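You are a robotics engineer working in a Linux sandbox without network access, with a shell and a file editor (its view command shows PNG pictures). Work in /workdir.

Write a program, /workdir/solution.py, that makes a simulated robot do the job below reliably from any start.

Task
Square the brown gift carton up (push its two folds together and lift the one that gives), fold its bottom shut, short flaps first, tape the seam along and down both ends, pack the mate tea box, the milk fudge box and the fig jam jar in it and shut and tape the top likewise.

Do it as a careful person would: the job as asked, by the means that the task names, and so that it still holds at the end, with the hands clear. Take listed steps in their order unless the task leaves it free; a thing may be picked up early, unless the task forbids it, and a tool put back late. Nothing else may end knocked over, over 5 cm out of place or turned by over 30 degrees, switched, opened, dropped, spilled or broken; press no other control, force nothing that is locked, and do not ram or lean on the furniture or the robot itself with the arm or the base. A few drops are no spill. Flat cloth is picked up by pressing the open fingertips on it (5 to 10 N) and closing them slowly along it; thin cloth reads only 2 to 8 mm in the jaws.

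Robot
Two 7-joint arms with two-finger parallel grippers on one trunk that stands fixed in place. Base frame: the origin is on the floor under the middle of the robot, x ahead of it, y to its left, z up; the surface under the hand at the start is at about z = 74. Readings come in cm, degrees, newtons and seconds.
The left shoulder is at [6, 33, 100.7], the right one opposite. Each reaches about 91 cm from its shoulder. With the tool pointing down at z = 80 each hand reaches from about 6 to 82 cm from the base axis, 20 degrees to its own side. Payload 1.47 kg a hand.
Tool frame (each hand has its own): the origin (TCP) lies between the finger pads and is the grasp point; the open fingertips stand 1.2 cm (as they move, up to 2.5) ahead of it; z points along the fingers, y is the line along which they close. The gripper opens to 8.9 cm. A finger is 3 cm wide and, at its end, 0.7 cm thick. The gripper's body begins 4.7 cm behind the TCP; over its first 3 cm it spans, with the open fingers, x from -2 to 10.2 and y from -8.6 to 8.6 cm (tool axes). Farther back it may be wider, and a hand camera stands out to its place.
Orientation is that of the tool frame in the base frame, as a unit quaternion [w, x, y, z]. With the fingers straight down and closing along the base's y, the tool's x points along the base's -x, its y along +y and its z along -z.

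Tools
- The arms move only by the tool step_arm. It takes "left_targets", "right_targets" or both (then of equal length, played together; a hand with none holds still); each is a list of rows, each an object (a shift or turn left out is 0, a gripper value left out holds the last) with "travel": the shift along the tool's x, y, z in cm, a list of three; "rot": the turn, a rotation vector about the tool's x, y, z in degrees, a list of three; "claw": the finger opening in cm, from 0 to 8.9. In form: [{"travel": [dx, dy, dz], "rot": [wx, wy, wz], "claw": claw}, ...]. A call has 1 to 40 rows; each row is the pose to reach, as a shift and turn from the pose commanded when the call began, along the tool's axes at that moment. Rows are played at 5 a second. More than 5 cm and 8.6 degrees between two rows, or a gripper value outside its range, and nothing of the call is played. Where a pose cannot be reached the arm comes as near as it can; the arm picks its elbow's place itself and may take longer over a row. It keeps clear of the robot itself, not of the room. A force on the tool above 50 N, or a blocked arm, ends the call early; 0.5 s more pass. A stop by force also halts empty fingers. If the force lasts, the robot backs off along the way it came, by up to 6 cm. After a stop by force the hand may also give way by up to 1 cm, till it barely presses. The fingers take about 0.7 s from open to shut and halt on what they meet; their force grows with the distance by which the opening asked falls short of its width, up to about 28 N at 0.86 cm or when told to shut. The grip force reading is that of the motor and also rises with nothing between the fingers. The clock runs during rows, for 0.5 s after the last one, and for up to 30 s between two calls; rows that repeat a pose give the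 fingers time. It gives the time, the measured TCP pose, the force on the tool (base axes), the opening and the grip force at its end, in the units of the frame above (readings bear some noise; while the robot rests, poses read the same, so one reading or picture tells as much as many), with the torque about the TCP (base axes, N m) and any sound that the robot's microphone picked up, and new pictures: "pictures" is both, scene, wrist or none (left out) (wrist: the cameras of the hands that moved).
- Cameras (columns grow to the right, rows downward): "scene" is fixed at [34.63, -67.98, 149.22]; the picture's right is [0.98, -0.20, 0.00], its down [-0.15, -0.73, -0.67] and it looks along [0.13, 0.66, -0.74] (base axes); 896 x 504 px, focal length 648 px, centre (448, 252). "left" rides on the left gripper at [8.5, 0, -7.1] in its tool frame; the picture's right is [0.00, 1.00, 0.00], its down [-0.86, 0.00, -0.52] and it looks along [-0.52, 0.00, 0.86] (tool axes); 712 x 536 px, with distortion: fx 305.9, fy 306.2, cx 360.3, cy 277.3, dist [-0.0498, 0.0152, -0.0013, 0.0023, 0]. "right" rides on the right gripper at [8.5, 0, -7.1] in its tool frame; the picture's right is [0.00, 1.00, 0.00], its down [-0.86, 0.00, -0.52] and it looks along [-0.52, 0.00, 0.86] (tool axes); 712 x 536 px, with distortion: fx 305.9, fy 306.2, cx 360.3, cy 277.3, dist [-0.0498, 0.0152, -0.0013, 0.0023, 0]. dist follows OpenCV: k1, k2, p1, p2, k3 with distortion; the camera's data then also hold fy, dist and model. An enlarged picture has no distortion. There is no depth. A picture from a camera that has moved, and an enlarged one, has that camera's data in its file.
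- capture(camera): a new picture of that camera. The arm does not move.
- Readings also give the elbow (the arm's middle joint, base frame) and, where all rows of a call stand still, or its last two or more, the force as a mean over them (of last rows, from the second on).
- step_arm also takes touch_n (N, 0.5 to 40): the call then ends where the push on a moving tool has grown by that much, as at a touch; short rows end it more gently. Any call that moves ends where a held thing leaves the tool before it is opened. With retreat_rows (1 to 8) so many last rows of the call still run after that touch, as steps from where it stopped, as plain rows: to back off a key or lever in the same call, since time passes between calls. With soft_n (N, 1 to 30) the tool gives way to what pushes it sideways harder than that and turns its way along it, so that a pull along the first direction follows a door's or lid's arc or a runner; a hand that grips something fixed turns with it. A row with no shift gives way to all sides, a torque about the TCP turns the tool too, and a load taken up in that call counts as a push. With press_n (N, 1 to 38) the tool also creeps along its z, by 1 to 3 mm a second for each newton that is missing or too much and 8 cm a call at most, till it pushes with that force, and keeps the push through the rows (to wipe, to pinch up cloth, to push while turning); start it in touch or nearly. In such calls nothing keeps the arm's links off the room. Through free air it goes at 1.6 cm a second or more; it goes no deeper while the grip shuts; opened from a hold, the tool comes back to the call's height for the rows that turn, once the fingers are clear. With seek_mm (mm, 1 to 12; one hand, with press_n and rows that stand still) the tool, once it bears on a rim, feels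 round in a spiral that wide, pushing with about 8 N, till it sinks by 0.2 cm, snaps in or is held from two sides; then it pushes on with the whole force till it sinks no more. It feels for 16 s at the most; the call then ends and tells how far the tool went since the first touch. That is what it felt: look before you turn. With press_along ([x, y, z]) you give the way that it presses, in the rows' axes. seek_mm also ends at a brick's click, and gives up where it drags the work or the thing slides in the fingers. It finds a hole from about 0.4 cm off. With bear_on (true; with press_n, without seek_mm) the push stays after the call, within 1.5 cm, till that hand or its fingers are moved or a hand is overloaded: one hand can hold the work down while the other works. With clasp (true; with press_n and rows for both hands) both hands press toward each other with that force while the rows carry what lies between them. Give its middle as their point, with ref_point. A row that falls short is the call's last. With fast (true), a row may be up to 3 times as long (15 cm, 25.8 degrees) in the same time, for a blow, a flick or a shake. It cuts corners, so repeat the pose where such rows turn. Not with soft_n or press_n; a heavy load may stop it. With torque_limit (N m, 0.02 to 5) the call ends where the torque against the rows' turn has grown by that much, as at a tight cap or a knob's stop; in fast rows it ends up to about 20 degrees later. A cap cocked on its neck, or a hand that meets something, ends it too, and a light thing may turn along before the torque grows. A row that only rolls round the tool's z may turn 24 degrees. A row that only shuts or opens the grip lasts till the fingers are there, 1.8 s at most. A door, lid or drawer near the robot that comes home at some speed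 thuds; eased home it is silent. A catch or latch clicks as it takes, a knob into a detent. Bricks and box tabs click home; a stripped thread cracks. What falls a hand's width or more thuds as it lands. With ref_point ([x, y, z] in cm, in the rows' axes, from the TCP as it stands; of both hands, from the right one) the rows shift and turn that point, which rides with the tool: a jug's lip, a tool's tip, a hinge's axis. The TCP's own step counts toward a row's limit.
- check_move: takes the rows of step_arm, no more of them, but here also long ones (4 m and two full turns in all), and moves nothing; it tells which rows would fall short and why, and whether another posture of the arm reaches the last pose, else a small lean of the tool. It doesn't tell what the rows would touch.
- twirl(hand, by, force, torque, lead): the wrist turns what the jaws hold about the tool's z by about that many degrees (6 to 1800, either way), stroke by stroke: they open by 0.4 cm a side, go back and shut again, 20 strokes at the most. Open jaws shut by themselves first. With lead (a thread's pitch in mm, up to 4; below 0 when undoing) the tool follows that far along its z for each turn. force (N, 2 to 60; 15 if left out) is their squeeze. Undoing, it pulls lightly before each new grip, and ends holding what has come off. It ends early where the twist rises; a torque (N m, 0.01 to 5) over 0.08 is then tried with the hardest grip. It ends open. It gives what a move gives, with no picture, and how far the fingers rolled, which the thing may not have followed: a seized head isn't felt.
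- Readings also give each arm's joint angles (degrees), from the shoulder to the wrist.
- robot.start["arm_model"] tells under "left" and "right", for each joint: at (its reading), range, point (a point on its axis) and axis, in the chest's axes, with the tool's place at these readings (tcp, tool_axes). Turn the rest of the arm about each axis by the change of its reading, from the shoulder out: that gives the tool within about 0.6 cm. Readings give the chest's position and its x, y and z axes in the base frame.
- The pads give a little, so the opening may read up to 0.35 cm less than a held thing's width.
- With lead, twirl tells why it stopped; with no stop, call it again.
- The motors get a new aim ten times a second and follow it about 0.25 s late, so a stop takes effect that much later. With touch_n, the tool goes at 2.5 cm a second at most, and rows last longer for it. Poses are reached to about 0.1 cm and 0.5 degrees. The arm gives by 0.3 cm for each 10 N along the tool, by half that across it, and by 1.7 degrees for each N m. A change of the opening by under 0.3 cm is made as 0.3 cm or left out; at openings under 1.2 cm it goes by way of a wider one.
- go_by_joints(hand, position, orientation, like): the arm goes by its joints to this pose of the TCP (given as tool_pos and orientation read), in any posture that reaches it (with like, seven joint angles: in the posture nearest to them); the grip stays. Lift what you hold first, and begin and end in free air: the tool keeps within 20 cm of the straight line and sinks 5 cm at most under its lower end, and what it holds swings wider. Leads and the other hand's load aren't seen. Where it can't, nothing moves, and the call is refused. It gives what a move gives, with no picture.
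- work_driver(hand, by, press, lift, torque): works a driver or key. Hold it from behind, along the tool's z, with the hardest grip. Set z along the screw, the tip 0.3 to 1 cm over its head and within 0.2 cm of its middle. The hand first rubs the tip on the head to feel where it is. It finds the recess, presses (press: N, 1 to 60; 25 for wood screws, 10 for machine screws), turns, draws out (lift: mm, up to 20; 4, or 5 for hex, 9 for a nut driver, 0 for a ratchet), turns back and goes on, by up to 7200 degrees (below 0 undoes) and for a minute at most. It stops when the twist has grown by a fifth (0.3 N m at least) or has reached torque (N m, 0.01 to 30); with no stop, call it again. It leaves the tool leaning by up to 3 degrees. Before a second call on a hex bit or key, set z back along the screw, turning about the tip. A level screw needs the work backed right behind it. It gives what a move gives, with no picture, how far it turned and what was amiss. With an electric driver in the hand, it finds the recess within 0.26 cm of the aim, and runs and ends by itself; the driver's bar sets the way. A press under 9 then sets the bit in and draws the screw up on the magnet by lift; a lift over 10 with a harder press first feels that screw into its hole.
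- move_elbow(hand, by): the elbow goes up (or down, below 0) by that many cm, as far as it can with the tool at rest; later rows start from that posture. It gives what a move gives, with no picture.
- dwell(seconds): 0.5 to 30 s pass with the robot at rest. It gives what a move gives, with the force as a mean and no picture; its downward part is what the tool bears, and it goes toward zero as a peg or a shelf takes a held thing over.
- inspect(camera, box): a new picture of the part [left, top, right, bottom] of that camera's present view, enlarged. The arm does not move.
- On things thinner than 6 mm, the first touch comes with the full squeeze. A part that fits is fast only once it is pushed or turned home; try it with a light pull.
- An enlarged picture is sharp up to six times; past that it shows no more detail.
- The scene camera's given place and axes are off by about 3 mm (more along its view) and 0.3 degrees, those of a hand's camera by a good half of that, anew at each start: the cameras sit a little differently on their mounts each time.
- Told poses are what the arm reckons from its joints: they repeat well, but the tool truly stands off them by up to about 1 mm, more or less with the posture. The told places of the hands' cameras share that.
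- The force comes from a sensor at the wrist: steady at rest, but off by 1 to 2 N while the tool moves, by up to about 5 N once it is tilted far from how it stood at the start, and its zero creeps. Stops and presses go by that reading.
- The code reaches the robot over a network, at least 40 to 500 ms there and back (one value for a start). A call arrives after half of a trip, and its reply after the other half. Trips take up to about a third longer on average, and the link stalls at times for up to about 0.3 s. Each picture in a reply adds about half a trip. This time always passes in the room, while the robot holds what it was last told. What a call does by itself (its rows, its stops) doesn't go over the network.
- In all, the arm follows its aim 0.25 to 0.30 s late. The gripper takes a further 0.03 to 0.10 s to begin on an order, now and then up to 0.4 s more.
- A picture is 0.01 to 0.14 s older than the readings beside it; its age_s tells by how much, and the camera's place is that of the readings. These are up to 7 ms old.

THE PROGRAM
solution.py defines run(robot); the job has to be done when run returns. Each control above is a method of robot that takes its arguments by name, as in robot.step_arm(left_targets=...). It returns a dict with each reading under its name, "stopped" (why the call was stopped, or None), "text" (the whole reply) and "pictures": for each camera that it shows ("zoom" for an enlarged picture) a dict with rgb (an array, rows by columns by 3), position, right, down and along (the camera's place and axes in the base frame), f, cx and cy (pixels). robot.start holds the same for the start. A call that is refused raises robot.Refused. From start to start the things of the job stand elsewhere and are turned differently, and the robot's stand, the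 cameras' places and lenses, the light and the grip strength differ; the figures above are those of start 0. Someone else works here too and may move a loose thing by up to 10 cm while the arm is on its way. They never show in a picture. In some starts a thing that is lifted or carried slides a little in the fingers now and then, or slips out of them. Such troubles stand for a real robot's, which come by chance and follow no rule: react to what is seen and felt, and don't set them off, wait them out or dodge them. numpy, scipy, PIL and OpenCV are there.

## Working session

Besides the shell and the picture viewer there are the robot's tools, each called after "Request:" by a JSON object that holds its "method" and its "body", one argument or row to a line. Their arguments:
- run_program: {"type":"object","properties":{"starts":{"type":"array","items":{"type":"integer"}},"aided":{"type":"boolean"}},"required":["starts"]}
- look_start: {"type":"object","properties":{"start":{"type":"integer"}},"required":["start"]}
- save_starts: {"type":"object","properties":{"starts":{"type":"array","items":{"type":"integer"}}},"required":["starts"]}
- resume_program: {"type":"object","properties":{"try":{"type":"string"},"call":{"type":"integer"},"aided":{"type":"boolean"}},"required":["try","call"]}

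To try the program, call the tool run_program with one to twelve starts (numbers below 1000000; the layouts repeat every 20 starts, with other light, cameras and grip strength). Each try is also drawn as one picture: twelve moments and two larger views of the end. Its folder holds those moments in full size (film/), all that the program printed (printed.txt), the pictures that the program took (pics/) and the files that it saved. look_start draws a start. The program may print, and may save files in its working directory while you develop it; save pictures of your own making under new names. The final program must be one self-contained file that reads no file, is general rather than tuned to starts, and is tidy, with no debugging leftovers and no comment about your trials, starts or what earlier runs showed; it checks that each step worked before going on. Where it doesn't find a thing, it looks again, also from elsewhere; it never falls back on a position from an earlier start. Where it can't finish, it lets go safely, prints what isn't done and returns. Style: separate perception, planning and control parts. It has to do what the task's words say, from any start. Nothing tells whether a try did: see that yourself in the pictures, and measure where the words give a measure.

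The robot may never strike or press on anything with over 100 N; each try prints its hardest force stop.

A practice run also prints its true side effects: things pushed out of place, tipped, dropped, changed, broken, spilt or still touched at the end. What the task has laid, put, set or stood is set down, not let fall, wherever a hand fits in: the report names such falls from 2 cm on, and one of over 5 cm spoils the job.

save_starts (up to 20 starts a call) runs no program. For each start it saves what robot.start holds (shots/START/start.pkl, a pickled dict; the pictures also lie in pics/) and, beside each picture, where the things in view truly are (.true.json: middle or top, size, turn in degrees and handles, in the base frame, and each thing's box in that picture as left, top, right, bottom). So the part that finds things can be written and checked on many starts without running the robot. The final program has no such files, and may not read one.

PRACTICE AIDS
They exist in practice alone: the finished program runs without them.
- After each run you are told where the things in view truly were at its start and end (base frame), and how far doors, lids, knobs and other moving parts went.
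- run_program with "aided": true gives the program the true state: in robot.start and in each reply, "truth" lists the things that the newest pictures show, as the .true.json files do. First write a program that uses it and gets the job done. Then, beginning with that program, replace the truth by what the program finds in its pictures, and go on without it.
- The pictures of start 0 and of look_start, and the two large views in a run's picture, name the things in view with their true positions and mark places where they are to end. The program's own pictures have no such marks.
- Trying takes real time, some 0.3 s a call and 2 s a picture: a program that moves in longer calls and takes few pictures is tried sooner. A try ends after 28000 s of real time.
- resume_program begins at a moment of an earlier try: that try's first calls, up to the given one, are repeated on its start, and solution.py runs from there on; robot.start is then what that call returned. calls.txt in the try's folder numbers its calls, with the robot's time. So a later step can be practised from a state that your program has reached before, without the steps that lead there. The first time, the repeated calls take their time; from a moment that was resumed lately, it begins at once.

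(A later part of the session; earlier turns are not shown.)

View /workdir/v/a.png

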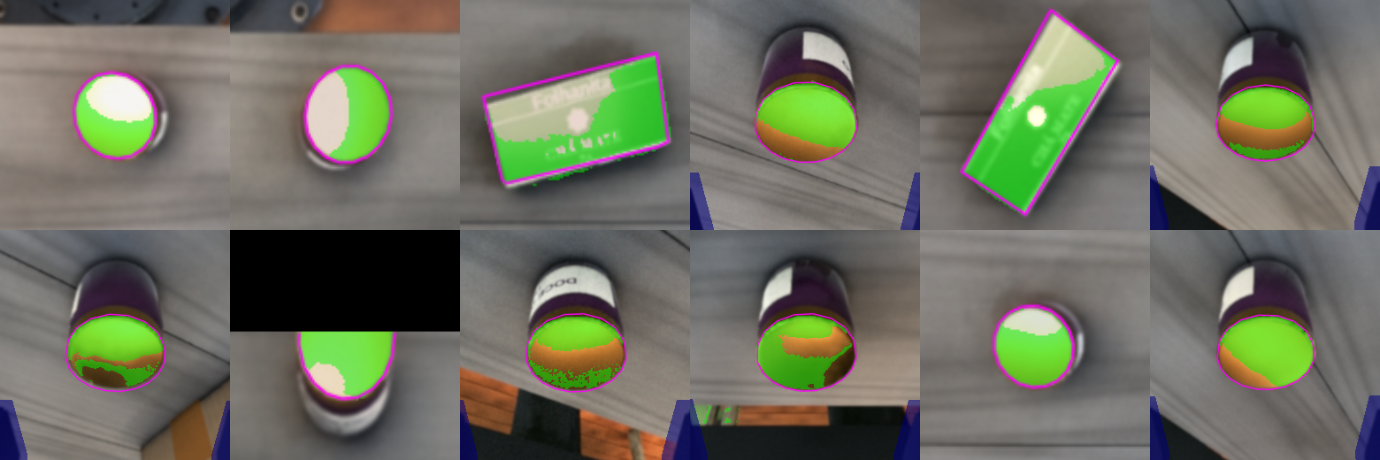

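```bash
cd /workdir && wc -l src/*.py && cat mk.sh && cat src/0_head.py && cat src/1_see.py
```

```text
  128 src/0_head.py
  337 src/1_see.py
  428 src/2_plan.py
  181 src/3_control.py
  693 src/4_job.py
 1767 total
# usage: sh mk.sh "VERBOSE=1;FIRST=3;SITE=Spot(..)"   (dev build)
cd /workdir; (cat src/*.py dev/shim.py; echo "$1") > solution.py; python3 -m py_compile solution.py
"""Square up a flat carton, shut and tape its bottom, pack three goods, shut and tape its top.

Parts: geometry, perception (Eyes), planning (poses and postures), control (Rig), the job.
Lengths are in cm, angles in degrees, forces in N, all in the base frame.
"""
from collections import namedtuple
from contextlib import ExitStack, suppress
from copy import copy

import cv2
import numpy as np
from scipy.optimize import minimize
from scipy.spatial.transform import Rotation

# ======================================================================================
# Geometry and the sizes of things
# ======================================================================================
X, Y, Z = np.eye(3)
HANDS = ("left", "right")
SIDE = {"left": 1, "right": -1}
TABLE = 74.0
OPEN = 8.9
CAMERA_AT = np.array([8.5, 0.0, -7.1])  # in the tool's axes, as are its right, down and forward
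CAMERA_AXES = np.array([[0, 1, 0], [-0.856, 0, -0.517], [-0.517, 0, 0.856]])

LONG, SHORT, WALL, FLAP, BOARD = 24.3, 17.4, 10.1, 8.45, 0.35  # crease to crease
DEPTH = 27.4  # over the open flaps
LYING = (SHORT + BOARD) / 2  # height of the walls' middle: on a long wall,
ON_FLAPS = WALL / 2 + 0.05 + FLAP  # on the open top flaps,
UPRIGHT = WALL / 2 + 0.25  # and on the shut bottom
CREASE = WALL / 2 + 0.05  # from the walls' middle to a long flap's crease
BOTTOM_UP, TOP_UP = ON_FLAPS + CREASE, UPRIGHT + CREASE  # heights of the end that is up
FLOOR = 0.6  # of the upright carton, over the table

GOODS = {"tea box": (11.0, 5.0, 4.0), "fudge box": (9.5, 4.8, 3.0), "jam jar": (5.4, 5.4, 6.1)}

# The tape gun's axes: from the handle to the nose, toward the blade, and up as it lies.
GUN_WIDTH = 2.2  # of its handle
GUN_ROLLER = np.array([10.6, -6.0, 0.0])  # from the hub of the roll


class Trouble(Exception):
    """A step did not go as it should."""


class FellShort(Trouble):
    """An arm could not follow its rows in the posture that it had."""


def sin(angle):
    return np.sin(np.radians(angle))


def cos(angle):
    return np.cos(np.radians(angle))


def unit(v):
    return np.asarray(v, float) / np.linalg.norm(v)


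def turn(axis, angle):
    return Rotation.from_rotvec(unit(axis) * np.radians(angle)).as_matrix()


def tool_axes(z, x):
    """The tool's orientation with the fingers along z and the camera on the side of x."""
    z = unit(z)
    x = unit(x - z * (x @ z))
    return np.column_stack([x, np.cross(z, x), z])


def sweep(start, end, step):
    """Even steps after start, up to and with end."""
    return np.linspace(start, end, 2 + int(abs(end - start) / step))[1:]


class Pose(namedtuple("Pose", "p R claw", defaults=[None])):
    """Place and orientation of a TCP, and the opening of its fingers."""

    def moved(self, shift):
        return self._replace(p=self.p + shift)

    def opened(self, claw):
        return self._replace(claw=claw)

    def carrying(self, other):
        """A pose given in this pose's axes, in the base frame."""
        return Pose(self.p + self.R @ other.p, self.R @ other.R)

    def place(self, points):
        """Points given in this pose's axes, in the base frame."""
        return self.p + points @ self.R.T

    def inverse(self):
        return Pose(-self.R.T @ self.p, self.R.T)


class Spot:
    """A place on the table and a heading: `along` is the thing's length, `across` its width."""

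    def __init__(self, x, y, yaw):
        self.x, self.y, self.yaw = x, y, yaw
        self.along = np.array([cos(yaw), sin(yaw), 0])
        self.across = np.array([sin(yaw), -cos(yaw), 0])

    def at(self, along=0.0, across=0.0, up=0.0):
        return np.array([self.x, self.y, TABLE + up]) + along * self.along + across * self.across

    def pose(self):
        """Its axes: along, to the left and up."""
        return Pose(self.at(), turn(Z, self.yaw))

    def distance(self, other):
        return np.hypot(self.x - other.x, self.y - other.y)

    def __repr__(self):  #D
        return "(%.2f %.2f %.1f)" % (self.x, self.y, self.yaw)  #D


# The ways in which the tape gun can rest on the table.
GUN_RESTS = {"flat": Pose(2.9 * Z, np.eye(3)),
             "upside down": Pose(2.95 * Z, turn(Y, -4.4) @ turn(X, 180)),
             "on its roller": Pose(5.9 * Z, turn(Y, -6.8) @ turn(X, 90)),
             **{f"on its roll at {pitch}": Pose(5.3 * Z, turn(Y, pitch) @ turn(X, -90))
                for pitch in (-21, 27, 51, 3)}}
GUN_HOLD = Pose(np.array([-8.7, -2.7, 0.6]), tool_axes(X - Z, X))  # the TCP in the gun's axes
SITE = Spot(46, -18, 90)  # where both arms work on the carton best

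# ======================================================================================
# Perception
# ======================================================================================
# Ranges of hue (degrees), saturation and brightness, with the table's grey as 0, 0 and 1.
COLOURS = {
    "card": [(24, 46, 0.2, 0.85, 0.15, 9)],
    "red": [(335, 360, 0.35, 1, 0.25, 9), (0, 12, 0.35, 1, 0.25, 9)],
    "tape": [(0, 38, 0.48, 0.9, 0.3, 9), (335, 360, 0.48, 1, 0.3, 9)],
    "green": [(75, 185, 0.13, 1, 0.12, 9)],
    "yellow": [(38, 70, 0.18, 1, 1.1, 9), (32.5, 70, 0.5, 1, 0.75, 9)],
    "any": [(0, 360, 0.24, 1, 0.3, 9)],
    "greener": [(100, 215, 0.25, 1, 0.3, 9)],  # these two with the carton's floor as the grey
    "brighter": [(32, 100, 0.1, 1, 1.3, 9), (0, 100, 0, 1, 1.85, 9), (100, 360, 0, 0.3, 1.85, 9)],
}
GOOD_MATCH, SURE_MATCH = 0.58, 0.69


class View:
    """A hand camera's picture without its distortion, colour cast and the robot's own parts."""

    def __init__(self, picture, fingers, other_arm):
        K = np.array([[picture["f"], 0, picture["cx"]], [0, picture["fy"], picture["cy"]], [0, 0, 1]])
        self.focal = picture["f"]
        self.position = np.array(picture["position"], float)
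        self.matrix = K @ np.array([picture["right"], picture["down"], picture["along"]])
        rgb = cv2.undistort(np.ascontiguousarray(picture["rgb"]), K, np.array(picture["dist"], float))
        rgb = cv2.GaussianBlur(rgb.astype(np.float32), (0, 0), 0.7)
        self.clear = self._unhidden(rgb.shape[:2], fingers, other_arm)
        self._balance(rgb, self._table_grey(rgb))

    def _balance(self, rgb, grey):
        self.rgb = rgb / grey
        self.hsv = cv2.cvtColor(self.rgb, cv2.COLOR_RGB2HSV)
        self._fields = {}

    def cut_to(self, points):
        """Only the part within some points' outline, with its main colour as the grey."""
        part, region = copy(self), np.zeros(self.clear.shape, np.uint8)
        cv2.fillConvexPoly(region, cv2.convexHull(self.project(points).astype(np.int32)), 1)
        part.clear = self.clear & (region > 0)
        part._balance(self.rgb, np.median(self.rgb[part.clear], 0))
        return part

    def _unhidden(self, size, fingers, other_arm):
        hidden = np.zeros(size, np.uint8)
        hidden[478:] = 1
        for piece in fingers:
            cv2.fillConvexPoly(hidden, cv2.convexHull(self.project(piece).astype(np.int32)), 1)
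        for centre, radius in other_arm:
            depth = self.matrix[2] @ (centre - self.position)
            if depth > 2 * radius:
                u, v = self.project(centre).astype(int)
                stretch = np.linalg.norm(centre - self.position) / depth
                cv2.circle(hidden, (u, v), int(radius * stretch * self.focal / depth), 1, -1)
        return cv2.dilate(hidden, np.ones((9, 9), np.uint8)) == 0

    def _table_grey(self, rgb):
        _, saturation, value = cv2.cvtColor(rgb, cv2.COLOR_RGB2HSV)[::4, ::4].transpose(2, 0, 1)
        plain = self.clear[::4, ::4] & (saturation < 0.22) & (value > 45) & (value < 215)
        return np.median(rgb[::4, ::4][plain], 0) if plain.sum() > 200 else np.float32(120)

    def project(self, points):
        seen = (points - self.position) @ self.matrix.T
        return seen[..., :2] / np.maximum(seen[..., 2:], 1.0)

    def ground(self, pixel, up):
        """Where a pixel's ray is at a height over the table."""
        ray = np.linalg.solve(self.matrix, [pixel[0], pixel[1], 1])
        return self.position + ray * (TABLE + up - self.position[2]) / min(ray[2], -0.05)

    def mask(self, colour):
        return self.clear & np.any([cv2.inRange(self.hsv, np.float32(r[::2]), np.float32(r[1::2]))
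                                    for r in COLOURS[colour]], 0)

    def field(self, colour, blur):
        """Per pixel, blurred: how much has that colour, and how much can be seen."""
        if (colour, blur) not in self._fields:
            layers = np.dstack([self.mask(colour), self.clear]).astype(np.float32)
            self._fields[colour, blur] = cv2.GaussianBlur(layers, (0, 0), blur, borderType=cv2.BORDER_CONSTANT)
        return self._fields[colour, blur]


def sample(image, pixels):
    """An image's values at pixels of any array shape; 0 outside."""
    flat = np.float32(pixels).reshape(1, -1, 2).clip(-9, 9999)
    values = cv2.remap(image, flat, None, cv2.INTER_LINEAR)
    return values.reshape(pixels.shape[:-1] + image.shape[2:])


def finger_pieces(pose, gap):
    """Convex pieces that cover a hand's fingers."""
    elbow = np.interp(gap, [0, 5.5, OPEN], [5.2, 7.6, 8.8])
    outline = [[(0, tip_length(gap)), (0.9, tip_length(gap)), (0, -3), (1.9, -3)],
               [(0, -1.5), (1.7, -1.5), (3.2, -3.6), (elbow - gap / 2, -6.7), (-1, -5)]]
    return [pose.p + np.array([[x, side * (gap / 2 + y), z] for y, z in piece for x in (-1.6, 1.6)]) @ pose.R.T
            for piece in outline for side in (-1, 1)]


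def arm_balls(pose, joints):
    """Balls that cover an arm, from its joints' places and its hand's pose."""
    corners = np.vstack([joints[[1, 3, 4, 6]], pose.p - 14 * pose.R[:, 2]])
    balls = [(a + (b - a) * k, 8) for a, b in zip(corners, corners[1:]) for k in np.linspace(0, 1, 8)]
    hand = [(0, 0, 0, 3.5), (0, 3.5, -1, 3), (0, -3.5, -1, 3), (0, 4, -6, 5), (0, -4, -6, 5),
            (0, 0, -10, 7), (9, 0, -8, 4), (6, 0, -12, 4)]
    return balls + [(pose.p + pose.R @ ball[:3], ball[3]) for ball in hand]


def block(along, left, up):
    return np.array([[a, b, c] for a in along for b in left for c in up], float)


def box(length, width, height):
    return block((-length / 2, length / 2), (-width / 2, width / 2), (0, height))


def disc(radius, *heights):
    return np.array([[radius * cos(a), radius * sin(a), z] for a in range(0, 360, 20) for z in heights])


class Shape(namedtuple("Shape", "name parts")):
    """A thing as the cameras see it: convex parts, each a colour and its corners."""

    def placed(self, pose):
        return Shape(self.name, [(colour, pose.place(points)) for colour, points in self.parts])


def tube(angle):
    """The carton lying on a long wall, with its end walls risen to an angle."""
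    low = block((-LONG / 2 - 0.1, LONG / 2 + 0.1), (-DEPTH / 2, DEPTH / 2), (0, BOARD))
    high = low + [-(SHORT - 0.7 * cos(angle)) * cos(angle), 0, SHORT * sin(angle)]
    return Shape("carton", [("card", np.vstack([low, high]))])


def standing(top, flaps=()):
    """The carton on end: shut at that height, or with its long flaps folded in by two angles."""
    points = box(LONG + BOARD, SHORT + BOARD, top + BOARD / 2)
    for side, angle in zip((1, -1), flaps):
        edge = side * (SHORT / 2 + 0.15 - FLAP * sin(angle))
        points = np.vstack([points, block((-LONG / 2, LONG / 2), (edge,), (top + FLAP * cos(angle),))])
    return Shape("carton", [("card", points)])


ON_ITS_SIDE = Shape("carton", [
    ("card", block((-LONG / 2 - 0.2, LONG / 2 + 0.2), (-UPRIGHT, DEPTH / 2), (0, 2 * LYING)))])
LOOKS = {"tea box": Shape("tea box", [("green", box(*GOODS["tea box"]))]),
         "fudge box": Shape("fudge box", [("yellow", box(*GOODS["fudge box"]))]),
         "jam jar": Shape("jam jar", [("yellow", disc(2.6, 5.7, 6.1))])}
GUN_HANDLE = block((-18.8, -6.0), (-3.7, -1.5), (-1.5, 1.5))
GUN_HUB = disc(3.7, 2.45)
GUN_TAPE = np.vstack([disc(5.3, -2.4, 2.4), disc(1.2, -2.4, 2.4) + GUN_ROLLER])


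def gun_shape(rest):
    """The handle, and the hub, the tape or what the gun's side plate leaves open of the hub."""
    parts = {"flat": [("red", GUN_HUB), ("red", GUN_HANDLE)],
             "upside down": [("red", np.minimum(GUN_HANDLE, [-9, 9, 9])),
                             ("red", np.maximum(-GUN_HUB, [-3.4, 1.4, -9]))]}
    on_edge = [("red", GUN_HANDLE), ("tape", GUN_TAPE)]
    return Shape("tape gun", parts.get(rest, on_edge)).placed(GUN_RESTS[rest])


def outline_contrast(view, colour, points, reach):
    """How well a convex body's outline parts a colour from the rest, and how much of it shows."""
    corners = cv2.convexHull(np.float32(view.project(points)))[:, 0]
    edges = np.roll(corners, -1, 0) - corners
    lengths = np.hypot(*edges.T) + 1e-6
    run = np.r_[0, np.cumsum(lengths)]
    at = (np.arange(72) + 0.5) / 72 * run[-1]
    index = np.searchsorted(run, at) - 1
    forward = edges[index] / lengths[index, None]
    pixels = corners[index] + forward * (at - run[index])[:, None]
    outward = reach * forward[:, ::-1] * [1, -1]
    inner, outer = sample(view.field(colour, 0.6 * reach), np.array([pixels - outward, pixels + outward]))
    return np.array([inner[:, 0] @ outer[:, 1] - outer[:, 0] @ inner[:, 1], inner[:, 1] @ outer[:, 1]]) / 72


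def match(views, shape, reach):
    """The contrast of a shape's outlines in all views, from 0 to 1 where they fit."""
    contrast, seen = np.mean([[outline_contrast(view, *part, reach) for part in shape.parts]
                              for view in views], 0).T
    return np.mean(contrast / (0.9 * np.maximum(seen, 0.25) + 0.1))


def fit(views, shape_at, guess, steps, reaches):
    """Vary the numbers that place a shape till its outlines fit: the numbers, the match."""
    for reach in reaches:
        simplex = guess + np.vstack([np.zeros(len(steps)), np.diag(steps) * reach / 4])
        guess = minimize(lambda x: -match(views, shape_at(x), reach), guess, method="Nelder-Mead",
                         options={"initial_simplex": simplex, "xatol": 0.01 * reach,
                                  "fatol": 1, "maxfev": 250}).x
    return guess, match(views, shape_at(guess), 2 * reaches[-1])


def refine(views, shape, spot, reaches):
    """The place near a spot where a shape fits best, and how well."""
    best, score = fit(views, lambda x: shape.placed(Spot(*x).pose()),
                      [spot.x, spot.y, spot.yaw], [1, 1, 5], reaches)
    return Spot(*best), score


def search(views, shape, yaws, allowed):
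    """Try a shape all over the patches of its colour: the best place that is allowed, its match."""
    colour, points = shape.parts[0]
    middle = points.mean(0)
    size = np.sqrt(np.ptp(points[:, :2], axis=0).prod())
    reach = float(np.clip(0.7 * size, 5, 14))
    trials = []
    for view in views:
        patches = (view.field(colour, 2.0)[..., 0] > 0.5).astype(np.uint8)
        count, labels, stats, centres = cv2.connectedComponentsWithStats(patches)
        for label in range(1, count):
            pixel = np.linalg.norm(view.ground(centres[label], middle[2]) - view.position) / view.focal
            if not 0.3 < stats[label, cv2.CC_STAT_AREA] * (pixel / size) ** 2 < 8:
                continue
            stride = max(2, int(0.3 * size / pixel))
            inside = np.argwhere(labels[::stride, ::stride] == label)[:, ::-1] * stride
            for seed in [centres[label], *inside]:
                x, y, _ = view.ground(seed, middle[2])
                trials += [Spot(*Spot(x, y, yaw).at(-middle[0], middle[1])[:2], yaw) for yaw in yaws]
    trials = sorted(filter(allowed, trials), key=lambda spot: -match(views, shape.placed(spot.pose()), reach))
    unlike = trials[:3]
    for spot in trials:
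        if len(unlike) < 8 and all(spot.distance(other) > 0.4 * size for other in unlike):
            unlike.append(spot)
    found = [refine(views, shape, spot, (reach, 0.5 * reach, 2.5)) for spot in unlike]
    return max((one for one in found if allowed(one[0])), key=lambda one: one[1], default=(None, 0))


def free_room(views, flat):
    """Bounds of the bare table round the flat carton: near and far x, right and left y."""
    x, y = np.meshgrid(np.arange(18, 85, 0.5), np.arange(-65, 25, 0.5), indexing="ij")
    points = np.dstack([x, y, np.full(x.shape, TABLE)])
    layers = np.array([sample(view.field("any", 1.5), view.project(points)) for view in views])
    seen = layers[..., 1] > 0.9
    offset = points - flat.at(-8.4)
    carton = (np.abs(offset @ flat.along) < 22.5) & (np.abs(offset @ flat.across) < DEPTH / 2 + 2)
    known = seen.any(0) & ~carton
    taken = known & ((layers[..., 0] > 0.5) | ~seen).all(0)
    floor = taken.sum(1) > 0.5 * np.maximum(known.sum(1), 20)
    near = x[floor & (x[:, 0] < flat.x), 0].max(initial=18)
    taken &= x > near + 2
    far = x[taken & (x > flat.x) & (np.abs(y - SITE.y) < 14)].min(initial=85) - 3
    beside = taken & (np.abs(x - np.clip(SITE.x, near + 10, far - 17)) < 14)
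    return near, far, y[beside & (y < flat.y)].max(initial=-65), y[beside & (y > flat.y)].min(initial=25)


def on_table(right, left):
    return lambda spot: 15 < spot.x < 85 and right < spot.y < left


def beside_carton(carton):
    def allowed(spot):
        offset = spot.at() - carton.at()
        inside = abs(offset @ carton.along) < LONG / 2 + 1 and abs(offset @ carton.across) < SHORT / 2 + 1
        return on_table(carton.y - 22, 50)(spot) and not inside
    return allowed


def seam_left(spot):
    """The same place of a two-ended thing, with its length pointing to the left."""
    return Spot(spot.x, spot.y, spot.yaw % 180)


def locate_carton(views, shape, expected):
    """Near where it is expected, else anywhere."""
    spot, score = refine(views, shape, expected, (12, 6, 2.5))
    if score < SURE_MATCH:
        spot, score = max((spot, score), search(views, shape, range(0, 180, 15), on_table(-50, 15)),
                          key=lambda one: one[1])
    return spot, score


def locate_tube(views, expected, angle):
    """The middle of the lying carton's lower wall, the angle of its end walls, and the match."""
    spot, _ = locate_carton(views, tube(angle), expected)
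    if not 0 < spot.yaw % 360 < 180:
        spot = Spot(*spot.at(-SHORT * cos(angle))[:2], spot.yaw % 180)
    best, score = fit(views, lambda x: tube(np.clip(x[3], 1, 140)).placed(Spot(*x[:3]).pose()),
                      [spot.x, spot.y, spot.yaw % 360, angle + 1], [1, 1, 3, 5], (12, 6, 2.5, 2.5))
    return (Spot(*best[:3]), np.clip(best[3], 2, 140)), score


def locate_open(views, expected, top):
    """The carton on end, the angles of its near and far flap, and the match."""
    spot, _ = locate_carton(views, standing(top, (0, 0)), expected)
    best, score = fit(views, lambda x: standing(top, x[3:].clip(-20, 70)).placed(Spot(*x[:3]).pose()),
                      [spot.x, spot.y, spot.yaw % 180, 0, 0], [1, 1, 3, 10, 10], (12, 6, 2.5, 2.5))
    return (Spot(*best[:3]), best[3:].clip(-20, 70)), score


def locate_inside(view, spot):
    """The goods that show in the open carton from above, each with its place."""
    inner, found = view.cut_to(spot.pose().place(box(LONG - 0.6, SHORT - 0.6, 6))), {}
    for name, shape in LOOKS.items():
        colour, points = shape.parts[0]
        shape = Shape(name, [("greener" if colour == "green" else "brighter", points + FLOOR * Z)])
        place, score = search([inner], shape, headings(name),
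                              lambda place: all(place.distance(other) > 4 for other in found.values()))
        report("inside " + name, place, [score])  #D
        if score >= GOOD_MATCH:
            found[name] = place
    return found


def headings(name):
    return [0] if name == "jam jar" else range(0, 180, 30)


def slid(hold, slide):
    """The hold on the gun after a slide along and across its handle and a turn between the pads."""
    return Pose(hold.p - [slide[0], 0, slide[1]], turn(Y, -slide[2]) @ hold.R)


def gun_seat(views, pose):
    """The gun's slide in the fingers as its hub shows it; None where the hub is out of view."""
    def hub(slide):
        gun = pose.carrying(slid(GUN_HOLD, slide).inverse())
        return Shape("hub", [("red", GUN_HUB + slide[3] * Y)]).placed(gun)

    slide, score = fit(views, hub, np.zeros(4), [0.3, 0.3, 2, 0.1], (30, 14, 6, 3, 3))
    trace("   seat", slide.round(1), round(score, 2))  #D
    return slide[:3] if score > SURE_MATCH and (np.abs(slide) < [6, 3, 25, 1.5]).all() else None


def tape_cover(views, spot, top):
    """For each 2 cm of the right end wall and the seam: how much redder than the card beside it."""
    def redness(cell, across):
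        points = np.array([centre + a * spot.across for centre in cell for a in across])
        rgb = np.vstack([sample(view.rgb, view.project(points))[
            sample(view.field("card", 0.7), view.project(points))[:, 1] > 0.9] for view in views]) + 1e-3
        return np.median(np.log(rgb[:, 0] / rgb[:, 1])) if len(rgb) >= len(across) else np.nan

    wall = [[spot.at(-LONG / 2 - 0.2, 0, top - down + d) for d in (-0.4, 0, 0.4)] for down in (4.6, 3, 1.2)]
    seam = [[spot.at(along + d, 0, top + 0.2) for d in (-0.5, 0, 0.5)] for along in range(-11, 12, 2)]
    strip, beside = (-1.6, -1.2, -0.8, 0.8, 1.2, 1.6), (-5, -4.5, -4, 4, 4.5, 5)
    return np.nan_to_num([redness(cell, strip) - redness(cell, beside) for cell in wall + seam]) / 0.12
```

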